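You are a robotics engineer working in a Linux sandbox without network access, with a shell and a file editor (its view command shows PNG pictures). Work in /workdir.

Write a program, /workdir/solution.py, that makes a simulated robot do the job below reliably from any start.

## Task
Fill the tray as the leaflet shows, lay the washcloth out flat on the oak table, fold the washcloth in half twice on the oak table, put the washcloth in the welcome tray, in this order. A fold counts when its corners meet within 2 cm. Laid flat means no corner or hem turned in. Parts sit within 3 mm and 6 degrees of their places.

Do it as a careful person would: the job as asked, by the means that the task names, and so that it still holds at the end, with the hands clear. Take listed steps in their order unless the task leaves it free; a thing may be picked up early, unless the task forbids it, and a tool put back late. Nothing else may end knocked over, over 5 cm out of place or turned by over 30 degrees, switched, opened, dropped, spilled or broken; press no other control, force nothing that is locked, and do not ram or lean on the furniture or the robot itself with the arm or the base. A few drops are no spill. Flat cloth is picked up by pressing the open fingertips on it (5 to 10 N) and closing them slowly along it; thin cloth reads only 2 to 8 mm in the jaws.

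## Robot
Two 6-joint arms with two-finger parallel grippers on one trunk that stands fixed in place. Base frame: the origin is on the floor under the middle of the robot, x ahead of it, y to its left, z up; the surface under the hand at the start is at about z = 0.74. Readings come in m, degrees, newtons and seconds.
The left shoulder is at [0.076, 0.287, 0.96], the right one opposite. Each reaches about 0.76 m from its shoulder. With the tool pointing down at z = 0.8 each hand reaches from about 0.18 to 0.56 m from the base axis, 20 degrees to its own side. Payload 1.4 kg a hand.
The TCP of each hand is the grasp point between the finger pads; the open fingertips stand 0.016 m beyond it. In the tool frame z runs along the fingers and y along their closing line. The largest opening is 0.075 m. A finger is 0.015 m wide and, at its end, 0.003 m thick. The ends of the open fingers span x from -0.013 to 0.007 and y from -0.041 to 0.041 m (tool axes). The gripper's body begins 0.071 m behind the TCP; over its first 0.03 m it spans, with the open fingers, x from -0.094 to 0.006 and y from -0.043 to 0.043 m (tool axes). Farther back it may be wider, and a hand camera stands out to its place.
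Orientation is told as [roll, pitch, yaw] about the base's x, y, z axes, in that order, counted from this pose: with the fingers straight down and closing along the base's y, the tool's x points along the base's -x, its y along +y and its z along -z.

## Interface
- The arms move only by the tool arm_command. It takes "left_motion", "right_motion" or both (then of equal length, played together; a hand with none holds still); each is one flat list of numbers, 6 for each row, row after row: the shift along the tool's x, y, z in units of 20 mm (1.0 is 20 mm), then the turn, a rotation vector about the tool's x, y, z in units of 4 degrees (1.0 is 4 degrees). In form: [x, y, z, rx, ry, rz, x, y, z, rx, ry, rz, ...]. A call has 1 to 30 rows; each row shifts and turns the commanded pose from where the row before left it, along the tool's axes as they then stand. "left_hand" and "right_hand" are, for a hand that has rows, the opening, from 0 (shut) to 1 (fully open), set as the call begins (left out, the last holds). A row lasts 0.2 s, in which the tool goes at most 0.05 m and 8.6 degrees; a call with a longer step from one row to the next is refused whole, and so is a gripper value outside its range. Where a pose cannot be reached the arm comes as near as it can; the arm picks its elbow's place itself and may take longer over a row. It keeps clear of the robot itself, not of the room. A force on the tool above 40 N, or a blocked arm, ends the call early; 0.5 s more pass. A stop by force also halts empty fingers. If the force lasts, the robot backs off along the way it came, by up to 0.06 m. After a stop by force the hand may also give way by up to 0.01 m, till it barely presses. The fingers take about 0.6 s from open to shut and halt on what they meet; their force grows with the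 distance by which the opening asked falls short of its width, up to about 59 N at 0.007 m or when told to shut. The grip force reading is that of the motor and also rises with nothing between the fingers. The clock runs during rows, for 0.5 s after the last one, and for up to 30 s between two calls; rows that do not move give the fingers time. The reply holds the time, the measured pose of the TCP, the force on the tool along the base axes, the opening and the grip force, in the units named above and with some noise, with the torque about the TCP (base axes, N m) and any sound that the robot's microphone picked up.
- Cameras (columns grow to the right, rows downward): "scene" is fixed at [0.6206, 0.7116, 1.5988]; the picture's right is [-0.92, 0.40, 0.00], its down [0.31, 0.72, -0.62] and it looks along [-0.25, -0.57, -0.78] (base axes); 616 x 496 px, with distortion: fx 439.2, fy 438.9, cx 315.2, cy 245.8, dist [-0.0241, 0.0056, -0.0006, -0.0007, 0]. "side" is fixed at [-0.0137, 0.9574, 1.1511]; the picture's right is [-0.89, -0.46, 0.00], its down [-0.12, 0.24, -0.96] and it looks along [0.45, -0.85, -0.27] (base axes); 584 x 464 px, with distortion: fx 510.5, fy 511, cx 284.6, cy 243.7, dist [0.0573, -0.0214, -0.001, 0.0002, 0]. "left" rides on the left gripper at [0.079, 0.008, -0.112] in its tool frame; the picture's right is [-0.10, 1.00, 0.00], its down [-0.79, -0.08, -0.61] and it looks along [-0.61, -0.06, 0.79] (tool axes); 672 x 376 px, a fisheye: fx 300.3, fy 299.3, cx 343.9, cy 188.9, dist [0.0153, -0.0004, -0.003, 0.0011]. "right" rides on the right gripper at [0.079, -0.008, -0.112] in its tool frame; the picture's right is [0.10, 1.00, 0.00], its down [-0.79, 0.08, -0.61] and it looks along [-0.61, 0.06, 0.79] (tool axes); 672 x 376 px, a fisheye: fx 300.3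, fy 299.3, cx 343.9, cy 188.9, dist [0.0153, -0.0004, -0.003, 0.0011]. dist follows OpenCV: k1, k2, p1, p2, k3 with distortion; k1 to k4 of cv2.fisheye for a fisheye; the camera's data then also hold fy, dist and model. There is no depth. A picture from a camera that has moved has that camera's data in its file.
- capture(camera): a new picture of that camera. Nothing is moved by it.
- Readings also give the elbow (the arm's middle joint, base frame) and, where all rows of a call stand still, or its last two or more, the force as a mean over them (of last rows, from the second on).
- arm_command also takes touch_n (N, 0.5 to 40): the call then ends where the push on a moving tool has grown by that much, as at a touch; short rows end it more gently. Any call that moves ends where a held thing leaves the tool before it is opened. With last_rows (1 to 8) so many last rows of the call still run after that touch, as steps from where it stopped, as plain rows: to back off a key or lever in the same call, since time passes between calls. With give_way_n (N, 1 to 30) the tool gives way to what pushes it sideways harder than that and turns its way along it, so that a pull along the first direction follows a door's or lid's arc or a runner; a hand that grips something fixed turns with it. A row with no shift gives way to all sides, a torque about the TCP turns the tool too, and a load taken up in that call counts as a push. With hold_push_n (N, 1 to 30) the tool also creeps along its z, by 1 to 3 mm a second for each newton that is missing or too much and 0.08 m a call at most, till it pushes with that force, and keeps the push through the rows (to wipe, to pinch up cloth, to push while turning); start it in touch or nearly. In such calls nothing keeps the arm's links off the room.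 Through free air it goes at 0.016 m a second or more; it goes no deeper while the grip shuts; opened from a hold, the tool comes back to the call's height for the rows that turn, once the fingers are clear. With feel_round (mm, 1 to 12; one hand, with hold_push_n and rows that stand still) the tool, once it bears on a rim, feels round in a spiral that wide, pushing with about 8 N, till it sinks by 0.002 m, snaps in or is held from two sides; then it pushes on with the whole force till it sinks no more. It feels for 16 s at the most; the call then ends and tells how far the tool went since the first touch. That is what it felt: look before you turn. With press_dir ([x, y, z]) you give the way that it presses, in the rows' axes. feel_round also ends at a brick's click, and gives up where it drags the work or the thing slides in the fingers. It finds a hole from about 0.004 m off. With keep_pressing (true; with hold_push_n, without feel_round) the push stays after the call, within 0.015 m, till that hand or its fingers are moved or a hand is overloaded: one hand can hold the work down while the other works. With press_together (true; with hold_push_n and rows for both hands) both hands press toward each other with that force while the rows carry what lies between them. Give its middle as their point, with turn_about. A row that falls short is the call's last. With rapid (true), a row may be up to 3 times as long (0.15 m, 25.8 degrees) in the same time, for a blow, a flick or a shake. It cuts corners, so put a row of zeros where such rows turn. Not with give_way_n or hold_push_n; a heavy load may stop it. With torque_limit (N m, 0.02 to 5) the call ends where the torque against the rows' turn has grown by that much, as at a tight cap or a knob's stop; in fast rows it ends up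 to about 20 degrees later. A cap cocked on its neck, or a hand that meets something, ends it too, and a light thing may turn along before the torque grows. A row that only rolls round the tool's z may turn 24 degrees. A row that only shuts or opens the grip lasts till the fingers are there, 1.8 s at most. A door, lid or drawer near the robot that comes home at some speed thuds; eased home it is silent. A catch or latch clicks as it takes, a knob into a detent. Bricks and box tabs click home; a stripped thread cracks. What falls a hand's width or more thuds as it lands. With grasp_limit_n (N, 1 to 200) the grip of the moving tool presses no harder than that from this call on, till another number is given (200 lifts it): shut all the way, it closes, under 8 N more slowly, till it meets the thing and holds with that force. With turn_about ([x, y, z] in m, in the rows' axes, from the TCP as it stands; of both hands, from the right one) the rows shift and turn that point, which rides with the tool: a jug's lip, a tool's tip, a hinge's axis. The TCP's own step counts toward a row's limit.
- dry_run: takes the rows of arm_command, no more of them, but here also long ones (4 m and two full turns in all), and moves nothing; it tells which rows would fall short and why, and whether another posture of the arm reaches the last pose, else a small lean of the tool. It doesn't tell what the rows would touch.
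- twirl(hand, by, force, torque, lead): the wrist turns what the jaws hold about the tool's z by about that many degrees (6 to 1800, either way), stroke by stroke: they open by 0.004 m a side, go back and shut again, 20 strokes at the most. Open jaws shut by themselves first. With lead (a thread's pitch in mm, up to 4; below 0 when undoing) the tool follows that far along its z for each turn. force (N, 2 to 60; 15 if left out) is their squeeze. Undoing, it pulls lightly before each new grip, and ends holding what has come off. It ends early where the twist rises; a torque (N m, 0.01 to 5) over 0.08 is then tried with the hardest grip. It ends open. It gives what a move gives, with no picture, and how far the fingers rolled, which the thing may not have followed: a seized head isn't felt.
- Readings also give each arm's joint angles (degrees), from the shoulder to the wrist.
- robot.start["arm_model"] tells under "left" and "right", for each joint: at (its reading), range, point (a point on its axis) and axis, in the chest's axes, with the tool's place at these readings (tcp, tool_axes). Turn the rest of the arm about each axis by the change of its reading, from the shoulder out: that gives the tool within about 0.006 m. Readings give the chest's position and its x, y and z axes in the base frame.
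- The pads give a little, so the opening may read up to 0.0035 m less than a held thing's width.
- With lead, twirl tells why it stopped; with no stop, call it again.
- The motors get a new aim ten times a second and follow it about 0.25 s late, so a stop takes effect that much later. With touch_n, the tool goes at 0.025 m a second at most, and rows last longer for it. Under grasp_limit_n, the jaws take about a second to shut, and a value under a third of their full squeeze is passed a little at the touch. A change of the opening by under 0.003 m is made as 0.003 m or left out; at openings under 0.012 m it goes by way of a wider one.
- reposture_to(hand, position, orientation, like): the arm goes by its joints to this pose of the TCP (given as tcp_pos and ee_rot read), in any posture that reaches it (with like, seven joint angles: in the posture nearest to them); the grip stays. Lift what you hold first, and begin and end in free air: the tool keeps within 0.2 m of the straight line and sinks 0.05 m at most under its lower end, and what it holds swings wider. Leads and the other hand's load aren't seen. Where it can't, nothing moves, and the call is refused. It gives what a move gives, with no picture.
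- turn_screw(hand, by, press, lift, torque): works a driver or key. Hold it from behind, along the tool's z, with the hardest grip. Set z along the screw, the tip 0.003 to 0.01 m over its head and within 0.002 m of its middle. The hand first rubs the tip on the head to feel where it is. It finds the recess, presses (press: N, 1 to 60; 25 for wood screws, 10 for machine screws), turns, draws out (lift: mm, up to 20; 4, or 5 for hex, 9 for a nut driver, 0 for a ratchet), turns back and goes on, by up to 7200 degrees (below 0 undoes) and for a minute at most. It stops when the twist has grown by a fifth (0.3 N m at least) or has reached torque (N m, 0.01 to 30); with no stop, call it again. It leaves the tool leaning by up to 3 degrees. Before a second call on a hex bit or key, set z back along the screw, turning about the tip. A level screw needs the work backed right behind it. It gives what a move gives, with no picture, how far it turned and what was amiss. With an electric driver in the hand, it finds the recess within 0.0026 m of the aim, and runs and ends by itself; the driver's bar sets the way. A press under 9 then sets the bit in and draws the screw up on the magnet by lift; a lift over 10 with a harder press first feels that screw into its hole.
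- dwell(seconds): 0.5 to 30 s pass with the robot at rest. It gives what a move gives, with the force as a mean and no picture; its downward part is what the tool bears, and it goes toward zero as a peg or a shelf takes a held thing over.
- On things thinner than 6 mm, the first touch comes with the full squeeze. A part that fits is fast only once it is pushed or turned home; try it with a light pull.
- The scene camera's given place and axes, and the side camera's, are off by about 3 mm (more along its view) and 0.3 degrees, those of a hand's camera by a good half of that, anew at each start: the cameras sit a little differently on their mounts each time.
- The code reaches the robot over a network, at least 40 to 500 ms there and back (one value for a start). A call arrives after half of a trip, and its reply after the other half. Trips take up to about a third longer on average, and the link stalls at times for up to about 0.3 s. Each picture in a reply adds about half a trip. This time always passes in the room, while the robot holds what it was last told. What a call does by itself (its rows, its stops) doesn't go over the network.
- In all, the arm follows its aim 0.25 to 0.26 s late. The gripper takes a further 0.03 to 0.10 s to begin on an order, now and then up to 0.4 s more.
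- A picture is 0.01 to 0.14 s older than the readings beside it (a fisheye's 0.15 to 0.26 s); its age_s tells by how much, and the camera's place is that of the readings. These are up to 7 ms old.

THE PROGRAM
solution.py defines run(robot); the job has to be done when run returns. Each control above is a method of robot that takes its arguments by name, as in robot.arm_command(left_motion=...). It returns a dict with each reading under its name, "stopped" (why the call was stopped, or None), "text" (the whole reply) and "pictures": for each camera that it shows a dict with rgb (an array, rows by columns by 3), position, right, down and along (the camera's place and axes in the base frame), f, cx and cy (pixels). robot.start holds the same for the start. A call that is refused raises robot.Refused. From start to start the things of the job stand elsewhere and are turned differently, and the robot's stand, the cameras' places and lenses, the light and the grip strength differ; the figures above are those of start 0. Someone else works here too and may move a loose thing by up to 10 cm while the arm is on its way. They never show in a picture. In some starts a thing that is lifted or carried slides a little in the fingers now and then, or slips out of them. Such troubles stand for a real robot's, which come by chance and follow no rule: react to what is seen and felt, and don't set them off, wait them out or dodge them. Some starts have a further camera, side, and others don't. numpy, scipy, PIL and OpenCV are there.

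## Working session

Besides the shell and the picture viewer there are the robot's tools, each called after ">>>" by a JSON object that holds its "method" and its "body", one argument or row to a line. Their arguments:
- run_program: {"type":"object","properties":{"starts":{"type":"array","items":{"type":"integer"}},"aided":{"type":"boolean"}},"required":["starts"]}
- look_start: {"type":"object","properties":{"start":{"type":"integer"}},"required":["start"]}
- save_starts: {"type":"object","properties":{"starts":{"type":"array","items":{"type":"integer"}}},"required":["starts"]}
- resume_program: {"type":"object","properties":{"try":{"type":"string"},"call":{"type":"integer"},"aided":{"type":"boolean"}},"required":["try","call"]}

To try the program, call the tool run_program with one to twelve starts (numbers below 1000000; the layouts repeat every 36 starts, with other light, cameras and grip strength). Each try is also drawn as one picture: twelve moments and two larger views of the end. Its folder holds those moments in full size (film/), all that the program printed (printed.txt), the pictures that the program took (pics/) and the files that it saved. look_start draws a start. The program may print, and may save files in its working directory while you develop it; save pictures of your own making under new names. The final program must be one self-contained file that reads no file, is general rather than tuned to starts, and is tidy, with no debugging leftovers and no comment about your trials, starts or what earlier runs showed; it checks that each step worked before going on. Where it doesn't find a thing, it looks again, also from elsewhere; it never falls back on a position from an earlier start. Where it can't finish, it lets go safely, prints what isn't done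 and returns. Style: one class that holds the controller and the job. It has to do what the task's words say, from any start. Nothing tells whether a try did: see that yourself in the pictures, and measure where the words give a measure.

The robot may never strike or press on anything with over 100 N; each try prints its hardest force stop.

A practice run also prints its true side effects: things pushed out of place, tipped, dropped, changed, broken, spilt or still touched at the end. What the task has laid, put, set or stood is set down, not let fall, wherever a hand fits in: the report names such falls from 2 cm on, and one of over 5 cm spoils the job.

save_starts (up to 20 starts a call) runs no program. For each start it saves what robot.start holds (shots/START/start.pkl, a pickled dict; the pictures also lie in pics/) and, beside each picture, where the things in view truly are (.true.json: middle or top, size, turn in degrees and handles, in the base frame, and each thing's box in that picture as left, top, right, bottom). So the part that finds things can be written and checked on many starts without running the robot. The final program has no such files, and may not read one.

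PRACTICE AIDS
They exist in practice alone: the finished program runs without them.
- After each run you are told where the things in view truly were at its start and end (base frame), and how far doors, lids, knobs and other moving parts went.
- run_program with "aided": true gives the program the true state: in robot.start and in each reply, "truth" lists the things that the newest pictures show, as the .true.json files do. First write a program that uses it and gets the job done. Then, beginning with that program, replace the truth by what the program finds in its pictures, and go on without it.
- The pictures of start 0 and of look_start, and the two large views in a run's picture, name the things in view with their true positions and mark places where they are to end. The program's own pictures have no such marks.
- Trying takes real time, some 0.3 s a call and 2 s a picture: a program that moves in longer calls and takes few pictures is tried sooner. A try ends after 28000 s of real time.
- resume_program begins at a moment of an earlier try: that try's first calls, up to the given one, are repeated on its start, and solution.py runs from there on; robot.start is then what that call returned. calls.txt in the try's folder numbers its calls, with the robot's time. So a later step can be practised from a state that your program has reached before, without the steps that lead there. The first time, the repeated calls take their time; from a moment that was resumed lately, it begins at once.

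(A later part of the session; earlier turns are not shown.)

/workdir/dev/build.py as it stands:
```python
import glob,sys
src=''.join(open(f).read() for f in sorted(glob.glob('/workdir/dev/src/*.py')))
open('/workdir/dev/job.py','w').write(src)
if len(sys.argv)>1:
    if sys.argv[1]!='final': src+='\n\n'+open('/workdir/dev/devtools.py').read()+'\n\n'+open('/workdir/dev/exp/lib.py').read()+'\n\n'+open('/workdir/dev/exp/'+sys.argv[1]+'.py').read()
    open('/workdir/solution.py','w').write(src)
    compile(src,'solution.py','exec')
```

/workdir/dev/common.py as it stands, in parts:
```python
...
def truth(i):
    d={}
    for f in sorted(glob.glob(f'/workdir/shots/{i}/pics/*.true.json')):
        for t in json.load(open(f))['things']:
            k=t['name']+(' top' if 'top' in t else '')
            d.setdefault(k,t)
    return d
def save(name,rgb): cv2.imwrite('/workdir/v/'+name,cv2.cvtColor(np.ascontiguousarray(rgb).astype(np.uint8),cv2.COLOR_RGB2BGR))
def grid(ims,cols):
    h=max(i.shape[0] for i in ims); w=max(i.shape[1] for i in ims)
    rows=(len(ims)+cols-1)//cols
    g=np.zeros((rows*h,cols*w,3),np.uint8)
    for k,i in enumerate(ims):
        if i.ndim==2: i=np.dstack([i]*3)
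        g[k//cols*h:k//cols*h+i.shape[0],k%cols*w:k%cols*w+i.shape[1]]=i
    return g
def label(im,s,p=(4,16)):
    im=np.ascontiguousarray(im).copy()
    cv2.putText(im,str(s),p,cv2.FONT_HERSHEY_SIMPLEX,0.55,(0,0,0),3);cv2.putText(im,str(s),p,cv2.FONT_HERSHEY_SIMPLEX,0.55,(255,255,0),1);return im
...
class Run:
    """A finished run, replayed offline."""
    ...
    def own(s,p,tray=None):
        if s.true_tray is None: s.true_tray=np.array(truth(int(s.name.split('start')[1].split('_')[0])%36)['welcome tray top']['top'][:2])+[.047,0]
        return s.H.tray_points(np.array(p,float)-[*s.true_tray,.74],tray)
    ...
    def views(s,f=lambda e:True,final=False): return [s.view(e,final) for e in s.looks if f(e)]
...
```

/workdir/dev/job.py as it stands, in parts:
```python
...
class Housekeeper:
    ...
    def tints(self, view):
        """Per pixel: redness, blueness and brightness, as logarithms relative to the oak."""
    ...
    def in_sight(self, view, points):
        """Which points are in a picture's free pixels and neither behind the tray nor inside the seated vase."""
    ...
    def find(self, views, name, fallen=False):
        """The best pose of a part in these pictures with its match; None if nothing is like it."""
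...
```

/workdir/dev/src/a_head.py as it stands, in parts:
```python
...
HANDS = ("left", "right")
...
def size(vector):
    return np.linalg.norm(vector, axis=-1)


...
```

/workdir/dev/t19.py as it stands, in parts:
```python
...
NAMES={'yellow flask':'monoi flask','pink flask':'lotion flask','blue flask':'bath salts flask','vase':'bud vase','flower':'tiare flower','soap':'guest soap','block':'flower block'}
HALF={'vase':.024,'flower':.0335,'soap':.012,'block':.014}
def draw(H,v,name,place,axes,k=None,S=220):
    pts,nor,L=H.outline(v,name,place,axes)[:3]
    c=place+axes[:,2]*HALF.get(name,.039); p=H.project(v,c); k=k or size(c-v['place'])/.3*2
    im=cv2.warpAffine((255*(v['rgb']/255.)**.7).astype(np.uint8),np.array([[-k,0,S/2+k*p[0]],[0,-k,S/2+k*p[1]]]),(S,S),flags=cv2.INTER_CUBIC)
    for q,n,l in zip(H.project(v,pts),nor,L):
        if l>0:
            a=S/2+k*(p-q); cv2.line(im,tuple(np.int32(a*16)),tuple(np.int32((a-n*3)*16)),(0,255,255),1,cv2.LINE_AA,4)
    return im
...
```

```bash
cd /workdir/dev; sed -n 250,500p src/g_parts.py
```

```text
        self.steer(hand, [(place + 0.035 * UP, tool)], 0.012)
        self.steer(hand, [self.clear_pose(hand, place, tool, below=self.hang())], 0.02)
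        del self.things[name]
        return True

    def load_pose(self, place, tool):
        """Pose of the held part for a pose of the tool."""
        return place + tool @ self.load["place"], tool @ self.load["axes"]

    def hang(self):
        """How far the held part reaches from the TCP."""
        return size(self.load["place"]) + 0.01

    def fit_load(self, views):
        """Pose of the held part in the room and its match, from its hand's picture and any others."""
        name, (place, tool) = self.load["name"], views[0]["tool"]
        found, axes = self.load_pose(place, tool)
        shift, reaches = (0.001, (20, 12, 6, 4, 2.5, 2)) if len(views) == 1 else (0.004, (8, 6, 4, 2.5, 2))
        leeway = np.kron(np.eye(2), tool) * [shift, 0.0007, shift, 0.01, 0.05, 0.01]
        leeway[:3, 3:] = np.cross(leeway[3:, 3:].T, found + axes @ PARTS[name]["balls"][:, :3].mean(0) - place).T
        return self.fit_part(views, name, found, axes, np.c_[leeway, [0, 0, 0.005, 0, 0, 0]], reaches)

    def check_load(self, *views):
        """Correct the part's pose in the jaws, in which it may have slid."""
        load, (place, tool) = self.load, views[0]["tool"]
        found, axes, match = self.fit_load(views)
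        if match < FAIR / len(views) or self.width(load["hand"]) < load["width"] / 2:
            raise RuntimeError(f"the {load['name']} has slipped")
        load["place"], load["axes"] = (found - place) @ tool, tool.T @ axes

    def tool_for(self, place, axes, tool):
        """The tool pose near these tool axes that gives the held part this pose; a round part keeps its spin."""
        held = tool @ self.load["axes"]
        if PARTS[self.load["name"]]["square"]:
            tool = axes @ self.load["axes"].T
        else:
            tool = turn(np.cross(held[:, 2], axes[:, 2])) @ tool
        return place - tool @ self.load["place"], tool

    def carry(self, hand, place, tool):
        """Bring the held part over a pose of the tool, and see that it is still in the jaws."""
        self.travel(hand, self.joints_for(hand, *self.clear_pose(hand, place, tool, below=self.hang())), step=0.03, below=self.hang())
        view = self.look(hand)
        self.check_load(view)
        return view

    def release(self, opening=0.0):
        """Open the jaws a little and take the hand away from what it held."""
        hand, name, width = self.load["hand"], self.load["name"], self.width(self.load["hand"])
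        place, tool = self.pose(hand)
        self.note(name, *self.load_pose(place, tool))
        self.load = None
        self.busy.discard(hand)
        self.steer(hand, [(place + 0.3 * (self.goal(hand)[0] - place), tool)])
        self.hold_still([hand], 1, max(opening, width + 2 * RELEASE + 0.001))
        self.steer(hand, [(self.goal(hand)[0] + 0.045 * self.retreat(tool), tool)], 0.012)
        view = self.look(hand)
        self.rise(hand)
        return view

    def rise(self, hand):
        """Take an empty hand above the clutter."""
        if self.room(hand, self.joints(hand), skip=["arm"]) < 0.005:
            place, tool = self.goal(hand)
            self.steer(hand, [self.clear_pose(hand, place - 0.03 * UP, tool)])

    def set_down(self, plan):
        """Stand or lay the held part on a level face."""
        hand, name = plan["hand"], plan["name"]
        self.carry(hand, *self.tool_for(plan["place"], plan["axes"], plan["then"]))
        place, tool = self.tool_for(plan["place"], plan["axes"], plan["then"])
        self.steer(hand, [(place + 0.03 * UP, tool), (place + 0.015 * UP, tool), (place + 0.006 * UP, tool)], 0.025)
        self.sink(hand, self.pose(hand)[0][2] - place[2] + 0.002)
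        view = self.release()
        self.note(name, spot(self.things[name]["place"], plan["place"][2]), plan["axes"])
        self.track(view, name)

    def mouth(self, view, name):
        """Where a picture shows the opening of a part's seat; None if it does not."""
        point = self.tray_points(spot(PARTS[name]["seat"], PARTS[name]["rim"]))
        if name == "flower":
            _, shift, depth = self.mark(view, "vase", *self.seat("vase"), 2.5 / size(point - view["place"]))
            return self.on_level(view, self.project(view, point) + shift, point[2]) if depth > MARKED else None
        fit = self.fit_to_tray(view, 1)
        return None if fit is None else self.on_level(view, self.project(fit, point), point[2])

    def line_up(self, helped):
        """Measure the held part against the opening under it, if helped also from the side; returns that opening."""
        hand, name = self.load["hand"], self.load["name"]
        view = self.look(hand)
        self.check_load(view)
        self.track_tray(view, spot(PARTS[name]["seat"], TRAY_TOP))
        mouth = self.mouth(view, name)
        if mouth is None:
            raise RuntimeError(f"the place of the {name} is not to be seen")
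        side = helped and self.observe([OTHER[hand]], self.patch(mouth, 0.04, mouth[2] + 0.005), 0.2, 52, [view], 1.2)
        seen = self.mouth(side, name) if side else None
        if seen is not None:
            self.check_load(self.look(hand), dict(side, place=side["place"] + mouth - seen))
        return mouth

    def home_in(self, hand, place, tool, point):
        """Come down to a pose, always from the same side so that the joints' friction repeats, until a point of the tool is there."""
        aside = 0.005 * toward(heading(place - self.arm[hand]["base"]) - 90 * self.arm[hand]["side"])
        aim = place - 0.001 * UP
        for _ in range(5):
            self.steer(hand, [(aim + 0.012 * UP + aside, tool), (aim + 0.005 * UP, tool), (aim, tool)], 0.02)
            there, axes = self.pose(hand)
            miss = place + tool @ point - there - axes @ point
            self.say("   miss", miss * 1000)
            if size(miss[:2]) < 0.0008 and abs(miss[2]) < 0.003:
                return
            aim = aim + miss

    def sink(self, hand, depth):
        place, tool = self.goal(hand)
        self.steer(hand, [(place - depth * UP, tool)], 0.005)

    def insert(self, plan):
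        """Lower the held part into its seat and let go; a part that lands on the rim is lifted and lined up anew."""
        hand, name = plan["hand"], plan["name"]
        seat = np.array(PARTS[name]["seat"])
        rim, flip = spot(seat, PARTS[name]["rim"]), (plan["place"][2] - TABLE - seat[2]) * UP
        spin = turn([0, 0, -self.tray[2]]) @ plan["axes"]

        def tool_at(point):
            return self.tool_for(point + flip, turn([0, 0, self.tray[2]]) @ spin, plan["then"])

        for _ in range(3):
            known = self.tray
            if not self.track_tray(self.carry(hand, *tool_at(self.tray_points(seat))), rim, 2):
                self.refind_tray()
            if size(self.tray[:2] - known[:2]) < 0.012:
                break
        mouth = self.tray_points(rim)
        for attempt, nearer in enumerate((1, 0.5, 2.5, -1, 1)):
            self.steer(hand, [tool_at(mouth + 0.015 * UP)], 0.02)
            mouth = self.line_up(attempt > 0 or name == "flower")
            place, tool = tool_at(mouth + 0.004 * UP)
            place += nearer * (0.0005 if name == "flower" else 0.001) * unit(spot(tool[:, 0], 0))
            self.home_in(hand, place, tool, self.load["place"])
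            self.sink(hand, self.pose(hand)[0][2] - place[2] + min(0.015, 0.005 + rim[2] - seat[2]))
            found, axes, match = self.fit_load([self.look(hand)])
            miss = found - flip - mouth
            self.say("insert", name, attempt, "at", miss * 1000, np.degrees(np.arccos(abs(axes[2, 2]))), match)
            if miss[2] < -0.0045 and size(miss[:2]) < 0.006 and abs(axes[2, 2]) > 0.98:
                break
            self.sink(hand, -0.02)
            self.check_load(self.look(hand))
        else:
            raise RuntimeError(f"the {name} does not go into its place")
        bottom = tool_at(self.tray_points(seat))[0][2]
        for _ in range(2):
            if self.pose(hand)[0][2] > bottom + 0.001:
                self.sink(hand, self.pose(hand)[0][2] - bottom + 0.002)
        self.say("left", self.pose(hand)[0][2] - bottom)
        return self.release()

    def sits(self, views, name):
        """Whether pictures show a part in its seat."""
        place, axes = self.seat(name)
        found, axes, match = self.fit_part(views, name, place, axes, self.resting(name, axes, 0.001, 0.003), (14, 8, 4, 2.5, 2))
        self.say("sits", name, match, (found - place) * 1000, np.degrees(np.arccos(axes[2, 2])))
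        if name == "vase" and max(self.mark(view, name, found, axes, 4)[2] for view in views) < MARKED:
            return False
        return match > FAIR and size(found - place) < 0.005 and axes[2, 2] > np.cos(np.radians(6))

    def confirm(self, name, view):
        """Whether a part is in its seat, by this picture or else by a second look from two sides."""
        if self.sits([view], name):
            return True
        views, place = [], self.seat(name)[0]
        for _ in range(2):
            views.append(self.observe(HANDS, self.patch(place, 0.05, TABLE + 0.04), 0.2, 55, views, 1.0))
            views = [self.fit_to_tray(view, 1) or view for view in views if view is not None]
        return self.sits(views, name)

    def recover(self):
        """After a mishap: put back whatever is still held, and take the hands clear of the table."""
        if self.load and self.width(self.load["hand"]) > max(self.load["width"] / 2, 0.001):
            hand = self.load["hand"]
            try:
                self.sink(hand, -np.clip(TABLE + CLUTTER + self.hang() - self.goal(hand)[0][2], 0, None))
                self.set_down(self.load["origin"])
            except RuntimeError:
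                if self.load:
                    foot = self.load_pose(*self.pose(hand))[0]
                    self.move(hand, self.goal(hand)[0] - max(foot[2] - TABLE, 0.003) * UP, step=0.005, touch_n=8)
                    self.release()
        self.load = None
        self.busy.clear()
        for hand in HANDS:
            self.rise(hand)

    def choose(self, name, earlier=()):
        """The next plan for a part: to its seat if that is easy once the earlier parts are seated, else to the bay."""
        things = dict(self.things)
        for other in earlier:
            self.note(other, *self.seat(other))
        direct = self.plan_to_seat(name)
        self.things = things
        if direct is not None and direct["cost"] < (5 if self.floor(self.middle(name)) > TABLE else 2.5):
            return direct
        return self.plan_to_bay(name) or direct

    def fill(self, name, earlier=()):
        """Get a part into its seat; while earlier parts are to come first, only to where they will not be in its way."""
        lost = name not in self.things
        for _ in range(9):
            try:
                if lost:
                    self.search(name)
                plan = self.choose(name, earlier)
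                if earlier and (plan is None or plan["final"]):
                    return
                if plan is None:
                    self.say("no plan", name)
                    break
                self.say("plan", name, plan["final"], plan["hand"], plan["cost"], "pitch", np.degrees(np.arcsin(plan["then"][2, 0])), "yaw", heading(-plan["then"][:, 0]))
                lost = not self.take(plan)
                if not lost and not plan["final"]:
                    self.set_down(plan)
                elif not lost:
                    if self.confirm(name, self.insert(plan)):
                        self.seated.append(name)
                        return self.note(name, *self.seat(name))
                    lost = True
            except RuntimeError as trouble:
                self.say(trouble)
                self.recover()
                lost = True
        if not earlier:
            raise RuntimeError(f"the {name} is not in its place")

    def fill_tray(self):
        order = [name for name in PARTS if "seat" in PARTS[name]]
        for k in range(len(order) - 1, 0, -1):
            self.fill(order[k], order[:k])
        for name in order:
            self.fill(name)
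```

```bash
cd /workdir/dev; cat devtools.py common.py ov.py exp/parts.py exp/lib.py t19.py
```

```text
import pickle, time, traceback, copy
NAMES = {'yellow flask': 'monoi flask', 'pink flask': 'lotion flask', 'blue flask': 'bath salts flask', 'vase': 'bud vase', 'flower': 'tiare flower', 'soap': 'guest soap', 'block': 'flower block'}
HALF = {'vase': .024, 'flower': .0335, 'soap': .012, 'block': .014}


def view_truth(H, name):
    T = H.spy.log[-1].get("truth") or {}
    if NAMES[name] in T and "welcome tray" in H.spy.truth:
        t = H.spy.truth["welcome tray"]
        return H.tray_points((np.array(T[NAMES[name]]["centre"]) - spot(t["centre"], TABLE)) @ turn([0, 0, np.radians(t["yaw"] + 90)]))



RESUME = None


class Spy:
    """Development only: logs every call."""

    def __init__(self, robot):
        self.inner, self.start, self.log, self.calls = robot, robot.start, [], 0
        self.truth = {}
        self.note(robot.start)

    def note(self, reply):
        fresh = {t["name"] + (" top" if "top" in t else ""): t for t in reply.get("truth") or []}
        self.truth.update(fresh)
        return fresh

    def __getattr__(self, name):
        def call(**args):
            self.calls += 1
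            try:
                reply = getattr(self.inner, name)(**args)
            except Exception as error:
                self.log.append(dict(n=self.calls, kind=name, args=args, error=str(error)))
                raise
            self.log.append(dict(n=self.calls, kind=name, args=args, truth=self.note(reply),
                                 reply={k: v for k, v in reply.items() if k not in ("pictures", "truth", "arm_model")}))
            return reply
        call.__name__ = name
        return self.inner.Refused if name == "Refused" else call


class Dev(Housekeeper):
    def __init__(self, robot):
        spy = Spy(robot)
        self.spy, self.tag = spy, ""
        self.notes = open("notes.txt", "w")
        self.first_truth = robot.start.get("truth")
        super().__init__(spy)

    def say(self, *what):
        text = " ".join(np.array2string(w, precision=4, suppress_small=True, max_line_width=200) if isinstance(w, np.ndarray)
                        else f"{w:.4g}" if isinstance(w, float) else str(w) for w in what)
        print(f"[{self.spy.calls} t={self.now['t']:.0f}]", text, file=self.notes, flush=True)

    def look(self, camera):
        view = super().look(camera)
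        self.spy.log[-1].update(tag=self.tag, flaw={h: f.copy() for h, f in self.flaw.items()}, width=view.get("width"),
                                tray=None if self.tray is None else np.array(self.tray), camera=camera, mind=self.mind())
        return view

    def mind(self):
        return copy.deepcopy({k: v for k, v in self.__dict__.items() if k in ("things", "seated", "load", "busy", "tray", "home")})

    def take(self, plan):
        self.tag = "take " + plan["name"]
        return super().take(plan)

    def insert(self, plan):
        self.tag = "seat " + plan["name"]
        return super().insert(plan)

    def set_down(self, plan):
        self.tag = "lay " + plan["name"]
        return super().set_down(plan)

    def true_offset(self, name):
        """truth: centre of a part from its seat, mm, and tilt"""
        T = self.spy.truth
        if NAMES[name] not in T: return None
        t = T["welcome tray"]
        c = (np.array(T[NAMES[name]]["centre"]) - spot(t["centre"], TABLE)) @ turn([0, 0, np.radians(t["yaw"] + 90)])
        return np.r_[(c - PARTS[name]["seat"] - HALF.get(name, .039) * UP) * 1000, T[NAMES[name]]["tilt"]].round()

    def sink(self, hand, depth):
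        before = self.true_offset(self.load["name"]) if self.load and self.tag[:4] == "seat" else None
        super().sink(hand, depth)
        if before is not None: self.say("   true", before, "->", self.true_offset(self.load["name"]))

    def search(self, name):
        self.tag = "search " + name
        self.say("search", name)
        return super().search(name)

    def track(self, view, name, *a):
        was = self.things[name]["place"]
        ok = super().track(view, name, *a)
        t = view_truth(self, name)
        self.say("  track", name, ok, ((self.things[name]["place"] - was) * 1000).round(1), "err", None if t is None else ((self.things[name]["place"] + self.things[name]["axes"][:, 2] * HALF.get(name, 0.039) - t) * 1000).round(1))
        return ok

    def check_load(self, *views):
        was = dict(self.load)
        super().check_load(*views)
        self.say("  load", len(views), ((self.load["place"] - was["place"]) * 1000).round(1), np.degrees(twist(self.load["axes"] @ was["axes"].T)).round(1), "w", self.width(was["hand"]) * 1000)

    def play(self, tracks, grip=None, **options):
        mind, first = self.mind(), len(self.spy.log)
        result = super().play(tracks, grip, **options)
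        self.spy.log[first].update(mind=mind)
        self.spy.log[-1].update(tag=self.tag, aim=dict(self.aim), pose={h: self.pose(h) for h in HANDS})
        return result

    def own(self, p):
        T = [t for t in self.first_truth if t["name"] == "welcome tray" and "top" in t][0]["top"]
        return self.tray_points(np.array(p, float) - [T[0] + 0.047, T[1], TABLE])

    def corners(self, camera="scene"):
        self.look(camera)
        return self.own(self.spy.truth["washcloth"]["own_corners"])

    def state(self, hand, what=""):
        p, R = self.pose(hand)
        self.say(what, hand, "pos", p, "aim-read", (self.aim[hand][0] - self.reading(hand)[0]) * 1000, "F", np.array(self.now[hand + "_ft_force"]),
                 "w", self.width(hand) * 1000, "gf", self.now[hand + "_grip_force"], self.now["stopped"])

    def dump(self):
        state = {k: v for k, v in self.__dict__.items() if k not in ("robot", "spy", "notes", "now")}
        pickle.dump(dict(log=self.spy.log, state=state, start={k: v for k, v in self.spy.start.items()}), open("log.pkl", "wb"))
        print("cpu", round(time.process_time(), 1), "t", self.now["t"], "calls", self.spy.calls)

    def restore(self, run, call):
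        old = pickle.load(open(f"/workdir/runs/{run}/log.pkl", "rb"))
        self.spy.start = old["start"]
        self.spy.truth = {}
        for key in ("arm", "mount", "flaw", "tray", "sightings", "first_truth", "oak", "backdrop"):
            if key in old["state"]:
                setattr(self, key, old["state"][key])
        self.__dict__.update([e for e in old["log"] if e["n"] <= call + 1 and "mind" in e][-1]["mind"] if "oak" in old["state"] else {})
        self.aim = dict([e for e in old["log"] if e["n"] <= call and "aim" in e][-1]["aim"])
        self.spy.log = [dict(e, kind="old " + e["kind"]) for e in old["log"] if e["n"] <= call]


def run(robot):
    if RESUME:
        first, now = pickle.load(open(f"/workdir/runs/{RESUME[0]}/log.pkl", "rb"))["start"], robot.start

        class Shim:
            start = first

            def __getattr__(self, name):
                return getattr(robot, name)
        keeper = Dev(Shim())
        keeper.now = now
        keeper.restore(*RESUME)
        keeper.spy.calls = RESUME[1]
    else:
        keeper = Dev(robot)
    try:
        experiment(keeper)
    except Exception:
        print(traceback.format_exc()[-900:])
    finally:
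        keeper.dump()
import pickle, json, numpy as np, cv2, glob, os
def start(i): return pickle.load(open(f'/workdir/shots/{i}/start.pkl','rb'))
def truth(i):
    d={}
    for f in sorted(glob.glob(f'/workdir/shots/{i}/pics/*.true.json')):
        for t in json.load(open(f))['things']:
            k=t['name']+(' top' if 'top' in t else '')
            d.setdefault(k,t)
    return d
def save(name,rgb): cv2.imwrite('/workdir/v/'+name,cv2.cvtColor(np.ascontiguousarray(rgb).astype(np.uint8),cv2.COLOR_RGB2BGR))
def grid(ims,cols):
    h=max(i.shape[0] for i in ims); w=max(i.shape[1] for i in ims)
    rows=(len(ims)+cols-1)//cols
    g=np.zeros((rows*h,cols*w,3),np.uint8)
    for k,i in enumerate(ims):
        if i.ndim==2: i=np.dstack([i]*3)
        g[k//cols*h:k//cols*h+i.shape[0],k%cols*w:k%cols*w+i.shape[1]]=i
    return g
def label(im,s,p=(4,16)):
    im=np.ascontiguousarray(im).copy()
    cv2.putText(im,str(s),p,cv2.FONT_HERSHEY_SIMPLEX,0.55,(0,0,0),3);cv2.putText(im,str(s),p,cv2.FONT_HERSHEY_SIMPLEX,0.55,(255,255,0),1);return im
def pic(run,name):
    b=f'/workdir/runs/{run}/pics/{name}'
    d=json.load(open(b+'.json'))
    for k in ('position','right','down','along','dist'): d[k]=np.array(d[k],float)
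    d['rgb']=cv2.cvtColor(cv2.imread(b+'.png'),cv2.COLOR_BGR2RGB)
    return d
def picnames(run,cam=''):
    return sorted(os.path.basename(f)[:-4] for f in glob.glob(f'/workdir/runs/{run}/pics/*{cam}.png'))
class Fake:
    def __init__(s,st): s.start=st
def job(i):
    import job as jb
    return jb.Housekeeper(Fake(start(i)))
np.set_printoptions(linewidth=200,suppress=True,precision=3)
class Run:
    """A finished run, replayed offline."""
    def __init__(s,name):
        import job as jb
        if not os.path.isdir(f'/workdir/runs/{name}'): name=os.path.basename(sorted(glob.glob(f'/workdir/runs/{name}*'))[-1])
        s.name=name; d=pickle.load(open(f'/workdir/runs/{name}/log.pkl','rb')); s.log=d['log']; s.state=d['state']
        s.H=jb.Housekeeper(Fake(d['start'])); s.H.__dict__.update({k:v for k,v in d['state'].items() if k in ('flaw','tray','things','sightings','arm','mount','backdrop')})
        caps=[e for e in s.log if e['kind']=='capture']
        names=sorted(picnames(name),key=lambda n:int(n.split('_')[0]))
        for e,n in zip(caps[::-1],names[::-1]): e['file']=n
        s.looks=[e for e in caps if 'camera' in e]
        T=[t for t in d['start'].get('truth') or [] if t['name']=='welcome tray' and 'top' in t]
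        s.true_tray=np.array(T[0]['top'][:2])+[.047,0] if T else None
    def own(s,p,tray=None):
        if s.true_tray is None: s.true_tray=np.array(truth(int(s.name.split('start')[1].split('_')[0])%36)['welcome tray top']['top'][:2])+[.047,0]
        return s.H.tray_points(np.array(p,float)-[*s.true_tray,.74],tray)
    def view(s,e,final=False):
        if isinstance(e,int): e=[x for x in s.looks if x['n']<=e][-1]
        p=pic(s.name,e['file']); assert e['file'].endswith(e['camera']); p.setdefault('model','pinhole')
        if e['width'] is not None: p['width']=e['width']
        s.H.flaw=s.state['flaw'] if final else e['flaw']
        if 'mind' in e: s.H.__dict__.update(__import__('copy').deepcopy(e['mind']))
        v=s.H.view_of(e['camera'],p); v['n']=e['n']; v['tag']=e['tag']; v['truth']=e['truth']; return v
    def views(s,f=lambda e:True,final=False): return [s.view(e,final) for e in s.looks if f(e)]
def mark(H,v,pts,col=(255,255,0),im=None,r=3,k=1):
    im=v['rgb'].copy() if im is None else im
    for p in H.project(v,np.array(pts,float).reshape(-1,3)): cv2.circle(im,(int((p[0]+.5)*k),int((p[1]+.5)*k)),r,col,1)
    return im
def ortho(H,v,c,half,cell,z=0.742):
    g=H.level_grid((c[0]-half,c[1]-half),(c[0]+half-1e-9,c[1]+half-1e-9),z,cell)[::-1,::-1]
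    px=H.project(v,g); im=H.sample(v['rgb'],px)*np.where(H.sample(v['free'],px)>.99,1,.3)[...,None]
    return np.ascontiguousarray(im.clip(0,255).astype(np.uint8))
def opix(p,c,half,cell): return (int((c[1]+half-p[1])/cell),int((c[0]+half-p[0])/cell))
from common import *
import sys, job as jb
from job import *
def overlay(H,v,name,poses,k=2,half=(90,90),text=''):
    c=H.project(v,poses[0][0]+poses[0][1]@PARTS[name]['balls'][:,:3].mean(0)).astype(int)
    x0=int(np.clip(c[0]-half[0],0,672-2*half[0])); y0=int(np.clip(c[1]-half[1],0,376-2*half[1]))
    rgb=v['rgb']*np.where(v['free'],1,.8)[...,None]
    im=cv2.resize(rgb[y0:y0+2*half[1],x0:x0+2*half[0]].astype(np.uint8),None,fx=k,fy=k,interpolation=cv2.INTER_CUBIC)
    for (p,a),col in zip(poses,[(255,0,0),(0,255,0),(0,0,255)]):
        pts,n,l=H.outline(v,name,p,a)[:3]
        for q in H.project(v,pts[l>0]) if (l>0).any() else []: cv2.circle(im,(int((q[0]-x0+.5)*k),int((q[1]-y0+.5)*k)),1,col,-1)
    return label(im,f"{v['n']} {text}")
ims=[]; cols=5
for a in sys.argv[1:]:
    if a.isdigit(): cols=int(a); continue
    run,ns,*nm=a.split(':'); R=Run(run); H=R.H
    for n in ns.split(','):
        v=R.view(int(n)); H.now={h+'_gripper_width':v['width'] for h in HANDS}
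        name=nm[0] if nm else v['tag'].split(' ',1)[1]
        if H.load and H.load['hand']==v['camera']:
            before=H.load_pose(*v['tool']); p,a,m=H.fit_load([v])
        elif name in H.things:
            before=H.things[name]['place'],H.things[name]['axes']; p,a,m=H.fit_part([v],name,*before,H.resting(name,before[1]),(12,6,4,2.5,2))
        else:
            ims.append(label(cv2.resize(v['rgb'][:,148:524],(360,360)),v['n'])); continue
        ims.append(overlay(H,v,name,[before,(p,a)],text=f'{m:.2f}'))
save('a.png',grid(ims,cols))
def experiment(H):
    H.tag = "cal"
    views = H.get_bearings()
    H.tag = "survey"
    H.survey(views)
    H.say("missing", [n for n in PARTS if n not in H.things])
    order = [name for name in PARTS if "seat" in PARTS[name]]
    for k in range(len(order) - 1, 0, -1):
        H.fill(order[k], order[:k])
    for name in order:
        try:
            H.fill(name)
        except RuntimeError as e:
            H.say("GAVE UP", e)
    H.park("right")
    H.look("scene")
    print("seated", len(H.seated), *[f"{n[:4]} {H.true_offset(n).astype(int)}" for n in list(PARTS)[:6]])
def pinch(H, h, c, yaw, pitch, w=0.035, force=9, pics=False, lift=0.03, roll=0, high=0.002):
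    R = facing(yaw, pitch, roll)
    p = spot(c, TABLE + high) - TIP * R[:, 2]
    H.travel(h, H.joints_for(h, p + 0.08 * UP, R), w)
    H.move(h, p + 0.012 * UP, step=0.025)
    q = H.joints_for(h, p, R)
    deep = H.bearing(h, q, -force * UP)
    H.play({h: np.array([q, (q + deep) / 2, deep, deep])}); H.state(h, "pressed")
    if pics: H.look(h)
    H.hold_still([h], 2, 0.0); H.state(h, "shut")
    H.play({h: np.concatenate([[q], H.joints_for(h, p + np.array([[0, 0, lift / 2], [0, 0, lift], [0, 0, lift]]), np.array([R] * 3))])}); H.state(h, "lift")
    if pics: H.look(h)

def both(H, legs, step=0.03, **o):
    paths = {h: [(np.array(l[k]), H.eased(h, l[k], facing(l[2][k], l[3]))) for l in legs] for k, h in enumerate(HANDS)}
    return H.glide(paths, step, **o)

def report(H, what):
    C = H.corners(); H.say(what, H.spy.truth["washcloth"]["lies_open"], C.ravel(), "sides", size(C - np.roll(C, 1, 0)))
    return C

def top(H, c=(0.37, 0.1), half=0.16):
    H.park("right"); H.tag = "cloth"
    H.observe("left", H.level_grid(np.array(c) - half, np.array(c) + half + 0.001, TABLE, half / 2), 0.33, 0); H.tag = ""

def up(H, hands, dz, shift=(0, 0, 0)):
    H.glide({h: [(H.goal(h)[0] + dz * UP + shift, H.eased(h, H.goal(h)[0] + dz * UP + shift, H.goal(h)[1]))] for h in hands}, 0.02)

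def settle(H, h, p, R, tol=0.0006, tries=6):
    for k in range(tries):
        e = p - H.pose(h)[0]
        if size(e[:2]) < tol and abs(e[2]) < 0.002: break
        g, _ = H.goal(h)
        H.glide({h: [(g + 0.4 * e, R), (g + 0.8 * e, R)]})
    H.say("settled", k, ((H.pose(h)[0] - p) * 1000).round(1), np.degrees(twist(H.pose(h)[1] @ R.T)).round(1))
from common import *; from job import *
import time,sys
NAMES={'yellow flask':'monoi flask','pink flask':'lotion flask','blue flask':'bath salts flask','vase':'bud vase','flower':'tiare flower','soap':'guest soap','block':'flower block'}
HALF={'vase':.024,'flower':.0335,'soap':.012,'block':.014}
def draw(H,v,name,place,axes,k=None,S=220):
    pts,nor,L=H.outline(v,name,place,axes)[:3]
    c=place+axes[:,2]*HALF.get(name,.039); p=H.project(v,c); k=k or size(c-v['place'])/.3*2
    im=cv2.warpAffine((255*(v['rgb']/255.)**.7).astype(np.uint8),np.array([[-k,0,S/2+k*p[0]],[0,-k,S/2+k*p[1]]]),(S,S),flags=cv2.INTER_CUBIC)
    for q,n,l in zip(H.project(v,pts),nor,L):
        if l>0:
            a=S/2+k*(p-q); cv2.line(im,tuple(np.int32(a*16)),tuple(np.int32((a-n*3)*16)),(0,255,255),1,cv2.LINE_AA,4)
    return im
if __name__=='__main__':
  ims=[]
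  for s in (0,21,24,15):
    R=Run(f'005_start{s}');H=R.H;T=truth(s)
    V=R.views(lambda e:e['camera'] in HANDS and e['tag'] in sys.argv[1].split(','),True)
    for v in V: H.tints(v)
    for n,tn in NAMES.items():
        t=time.time(); f=H.find(V,n)
        if f is None: print(s,n,None); ims.append(np.zeros((220,220,3),np.uint8)); continue
        c=f[0]+f[1][:,2]*HALF.get(n,.039)
        print(s,n,'match %.2f'%f[2],'err',((c-R.own(T[tn]['centre']))*1000).round(1) if tn in T else c,'yaw %.0f %s'%(heading(f[1][:,2] if n=='flower' else f[1][:,0]),T.get(tn,{}).get('yaw')),'%.1fs'%(time.time()-t))
        v=min([v for v in V if H.in_sight(v,c[None])[0]] or V,key=lambda v:size(v['place']-c))
        ims.append(draw(H,v,n,*f[:2]))
  save('a.png',grid(ims,7))
```

```bash
cd /workdir/dev; python3 build.py; time python3 ov.py 019_start1:40,46,191,193 019_start2:44,48,82,86 019_start4:146,148 019_start8:204 4 2>&1 | tail -5; ls /workdir/runs | tail -30
```

```text
004_start0
004_start14
004_start27
005_start0
005_start15
005_start21
005_start24
006_start0
007_start0
008_start0
009_start0
010_start0
011_start0
012_start0
013_start0
014_start0
015_start0
016_start0
017_start0
018_start0
018_start5
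019_start1
019_start11
019_start2
019_start3
019_start4
019_start7
019_start8
019_start9
020_start0
real	0m1.835s
user	0m1.626s
sys	0m0.193s
```

View /workdir/v/a.png

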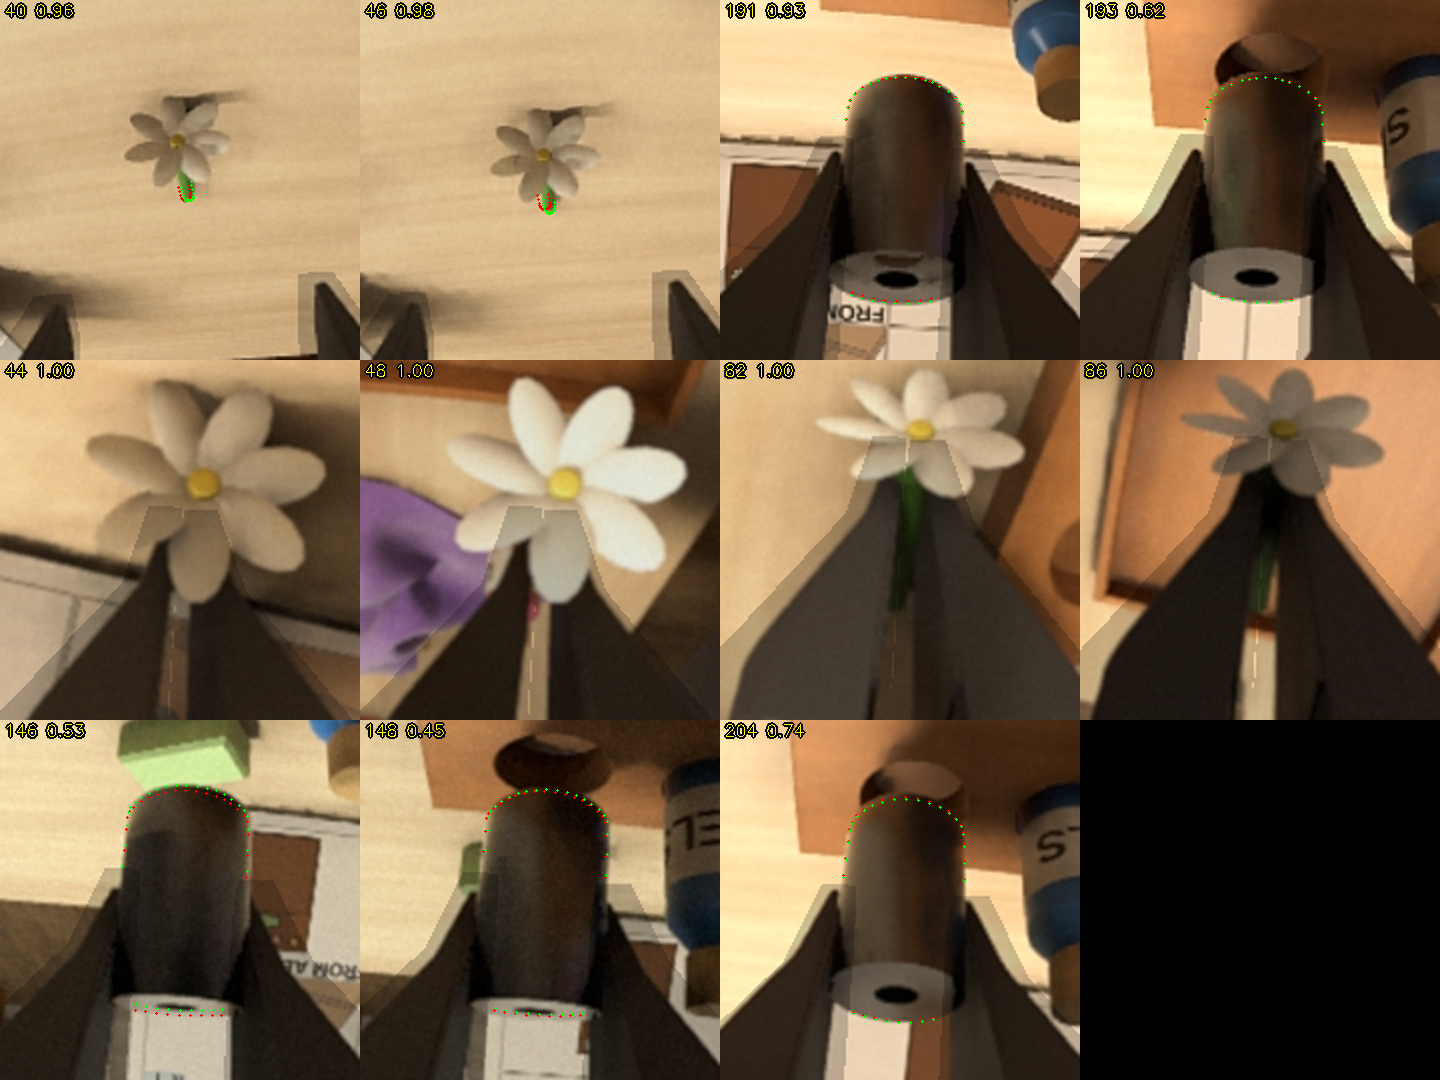

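```bash
cd /workdir/dev; cat t26.py; cat t20.py; cat > t29.py <<'E'
from common import *; from job import *
import time,sys
from t19 import draw,NAMES,HALF
ims=[]
for run in sys.argv[1:]:
    R=Run(run);H=R.H;s=int(run.split('start')[1])%36;T=truth(s)
    V=R.views(lambda e:e['camera'] in HANDS and e['tag'] in ('cal','survey'),True)
    H.seated=[];H.tray=[e for e in R.looks if e['tag']=='survey'][-1]['tray']
    for v in V: H.tints(v)
    out=[]
    for n,tn in NAMES.items():
        f=H.find(V,n)
        if f is None: out.append(f'{n[:4]} None'); ims.append(np.zeros((220,220,3),np.uint8)); continue
        c=f[0]+f[1][:,2]*HALF.get(n,.039)
        out.append('%s %.2f %s'%(n[:4],f[2],round(size(c-R.own(T[tn]['centre']))*1000,1) if tn in T else '?'))
        if n in('vase','flower','block','soap'):
            v=min([v for v in V if H.in_sight(v,c[None])[0]] or V,key=lambda v:size(v['place']-c))
            ims.append(label(draw(H,v,n,*f[:2],S=160),f'{s} {f[2]:.2f}'))
    print(run,len(V),' | '.join(out),flush=True)
save('a.png',grid(ims,8))
E
time python3 t29.py 018_start0 018_start5 019_start1 019_start2 019_start3 019_start4 019_start7 019_start8 019_start9 019_start11
```

```text
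from common import *
from job import *
for a in "018_start0:49,70 018_start5:48,70,92,119,144,172,227,254,275,295,321".split():
    run,ns=a.split(':'); R=Run(run); H=R.H
    for n in ns.split(','):
        v=R.view(int(n)); H.now={h+'_gripper_width':v['width'] for h in HANDS}
        was=dict(H.load); load=H.load; place,tool=v['tool']
        out=[]
        for mode in (0,1):
            p,a=H.load_pose(place,tool)
            if mode==0: lee=np.kron(np.eye(2), tool) * [0.005, 0.001, 0.005, 0.02, 0.12, 0.02]
            else:
                piv=p+a@PARTS[load['name']]['balls'][:,:3].mean(0)
                lee=np.kron(np.eye(2), tool) * [0.001, 0.0007, 0.001, 0.01, 0.05, 0.01]
                lee[:3,3:]=np.cross(lee[3:,3:].T,piv-place).T
                lee=np.c_[lee,[0,0,0.005,0,0,0]]
            f,ax,m=H.fit_part([v],load['name'],p,a,lee,(20,12,6,4,2.5,2))
            out+=[((f-p)@tool*1000).round(1),np.degrees(twist(ax@a.T)@tool).round(1),round(m,2)]
        t=[t for k,t in v['truth'].items() if load['name'].split()[-1] in k and 'block' not in k and ('flask' not in k or {'y':'mono','p':'loti','b':'bath'}[load['name'][0]] in k)]
        print(n,load['name'][:6],*out,'tilt est',np.degrees(np.arccos(a[2,2])).round(1),np.degrees(np.arccos(ax[2,2])).round(1),'true',t[0]['tilt'] if t else None)
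from common import *; from job import *
import time
from t19 import NAMES
for i in range(36):
    H=job(i);T=truth(i); t=np.array(T['welcome tray top']['top'][:2])+[.047,0]; H.tray=np.r_[t,0]; H.backdrop=t[0]+.34
    for n,tn in NAMES.items():
        if tn not in T: continue
        c=np.array(T[tn]['centre']); A=turn([0,0,np.radians(T[tn]['yaw'])])
        if n=='flower' and T[tn]['tilt']>10:
            A=turn([0,0,np.radians(T[tn]['yaw']-95)])@turn([0,np.radians(75),0]); H.note(n,c-.0335*A[:,2],A)
        else: H.note(n,spot(c,TABLE),A)
    s=f'{i:2d}'; t0=time.time()
    order=list(NAMES)[:-1]
    def do(n,earlier):
        s=''
        for k in range(4):
            p=H.choose(n,earlier)
            if earlier and (p is None or p['final']): return s and f' {n[:4]}:'+s+('?' if p is None else '')
            if p is None: return s+'FAIL'
            if p['final']: return s+f"{p['hand'][0]}{p['cost']:.1f} p{np.degrees(np.arcsin(p['then'][2,0])):.0f} y{heading(-p['then'][:,0]):.0f}"
            s+=f"{p['hand'][0]}{p['cost']:.1f}>"; H.note(n,p['place'],p['axes'])
        return s+'LOOP'
    for k in range(5,0,-1): s+=do(order[k],order[:k])
    for n in order:
        r=do(n,()); H.note(n,*H.seat(n))
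        if n in order[3:] or 'FAIL' in r or '>' in r: s+=' | '+r
    print(s,flush=True)
018_start0 17 yell 0.70 0.9 | pink 0.79 0.5 | blue 0.65 1.7 | vase 0.69 2.2 | flow 0.93 1.4 | soap 0.98 0.5 | bloc 0.72 1.8
018_start5 17 yell 0.72 1.2 | pink 0.79 0.6 | blue 0.80 1.2 | vase 0.75 1.4 | flow 0.80 0.3 | soap 0.88 1.0 | bloc 0.25 ?
019_start1 17 yell 0.60 0.4 | pink 0.80 0.5 | blue 0.79 1.4 | vase 0.75 0.8 | flow 0.78 0.7 | soap 0.70 1.3 | bloc 0.68 ?
019_start2 17 yell 0.54 1.5 | pink 0.77 1.4 | blue 0.68 4.2 | vase 0.61 2.1 | flow 0.24 14.2 | soap 0.62 2.2 | bloc 0.33 3.7
019_start3 17 yell 0.69 0.7 | pink 0.83 0.9 | blue 0.66 0.7 | vase 0.75 0.9 | flow 0.50 2.5 | soap 0.93 0.6 | bloc 0.64 1.9
019_start4 17 yell 0.63 1.1 | pink 0.74 0.7 | blue 0.71 1.0 | vase 0.79 1.5 | flow 0.96 1.0 | soap 0.81 1.0 | bloc 0.69 0.7
019_start7 17 yell 0.52 2.0 | pink 0.65 1.9 | blue 0.67 2.9 | vase 0.74 1.9 | flow 0.82 1.9 | soap 0.62 1.4 | bloc 0.41 2.2
019_start8 17 yell 0.51 1.4 | pink 0.76 2.7 | blue 0.74 2.3 | vase 0.71 2.1 | flow 0.75 1.9 | soap 0.34 16.3 | bloc 0.58 2.5
019_start9 17 yell 0.75 0.9 | pink 0.75 0.9 | blue 0.72 1.1 | vase 0.61 1.1 | flow 0.54 2.4 | soap 0.79 3.8 | bloc 0.64 2.8
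019_start11 17 yell 0.63 1.4 | pink 0.73 1.4 | blue 0.67 1.0 | vase 0.85 1.8 | flow 0.72 0.3 | soap 0.97 0.7 | bloc 0.49 1.4
real	0m44.652s
user	0m44.220s
sys	0m0.579s
```

View /workdir/v/a.png

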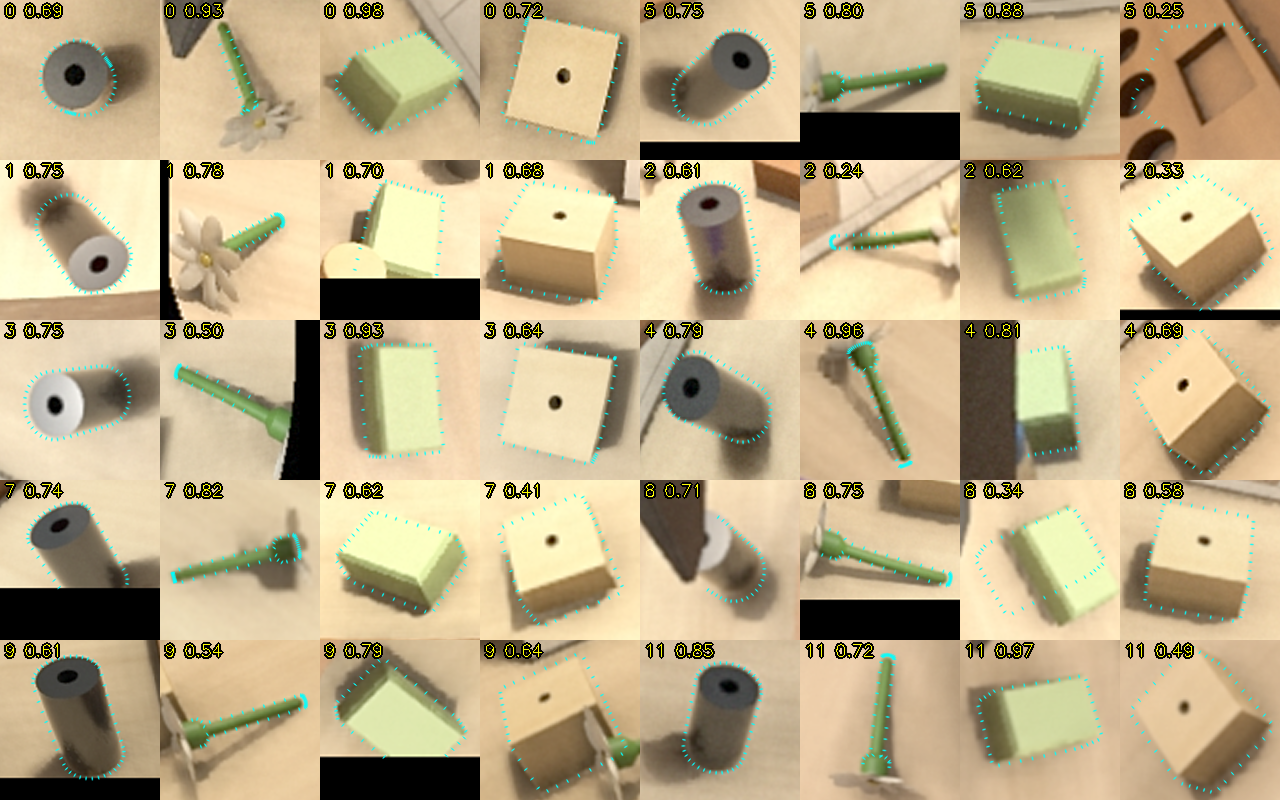

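```bash
cd /workdir/runs; for r in 018_start0 018_start5 019_start*; do python3 - $r <<'E'
import sys,re,numpy as np
r=sys.argv[1]
for l in open(r+'/notes.txt'):
    m=re.match(r'\[(\d+) t=\d+\]   load (\d) \[(.*?)\] \[(.*?)\] w (.*)',l)
    if m:
        a=np.array(m[3].split(),float);b=np.array(m[4].split(),float)
        if abs(a).max()>3 or abs(b).max()>4: print(r,l.strip())
E
done | head -50; grep -c slipped 01[89]*/notes.txt
```

```text
019_start11 [181 t=319]   load 1 [-2.3  0.3  4.7] [-0.1 -4.7  0.1] w 28.3
019_start11 [183 t=321]   load 1 [3.3 0.  4.6] [-0.   0.1  0. ] w 28.3
019_start11 [213 t=363]   load 2 [ 3.  -0.1 -4.2] [-0.1  2.1  0.1] w 39.5
019_start3 [153 t=248]   load 1 [1.1 0.1 5.4] [-0.  -1.4  0. ] w 28.9
019_start3 [164 t=261]   load 1 [-5.4  0.4  3.1] [-0.1 -7.4  0. ] w 28.9
019_start3 [171 t=270]   load 1 [-0.6 -0.  -5.3] [-0.   1.1  0. ] w 28.9
019_start3 [173 t=271]   load 1 [ 4.8 -0.2  3.5] [ 0.   4.3 -0. ] w 28.9
019_start4 [148 t=231]   load 1 [1.9 0.6 3.3] [-0.1 -0.2  0.1] w 28.9
019_start7 [70 t=122]   load 1 [ 2.2  0.  10. ] [ 0.1 -2.8 -0. ] w 28.5
019_start7 [203 t=266]   load 2 [ 1.9 -0.2 -3.3] [ 0.1  0.2 -0.1] w 39.4
019_start8 [78 t=148]   load 1 [ 0.8 -0.6  3.6] [ 0.2  0.4 -0.2] w 51
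019_start9 [198 t=297]   load 1 [0.3 0.2 6.2] [-0.1 -2.5  0. ] w 28.4
018_start0/notes.txt:0
018_start5/notes.txt:0
019_start1/notes.txt:1
019_start11/notes.txt:0
019_start2/notes.txt:4
019_start3/notes.txt:0
019_start4/notes.txt:0
019_start7/notes.txt:0
019_start8/notes.txt:1
019_start9/notes.txt:2
```

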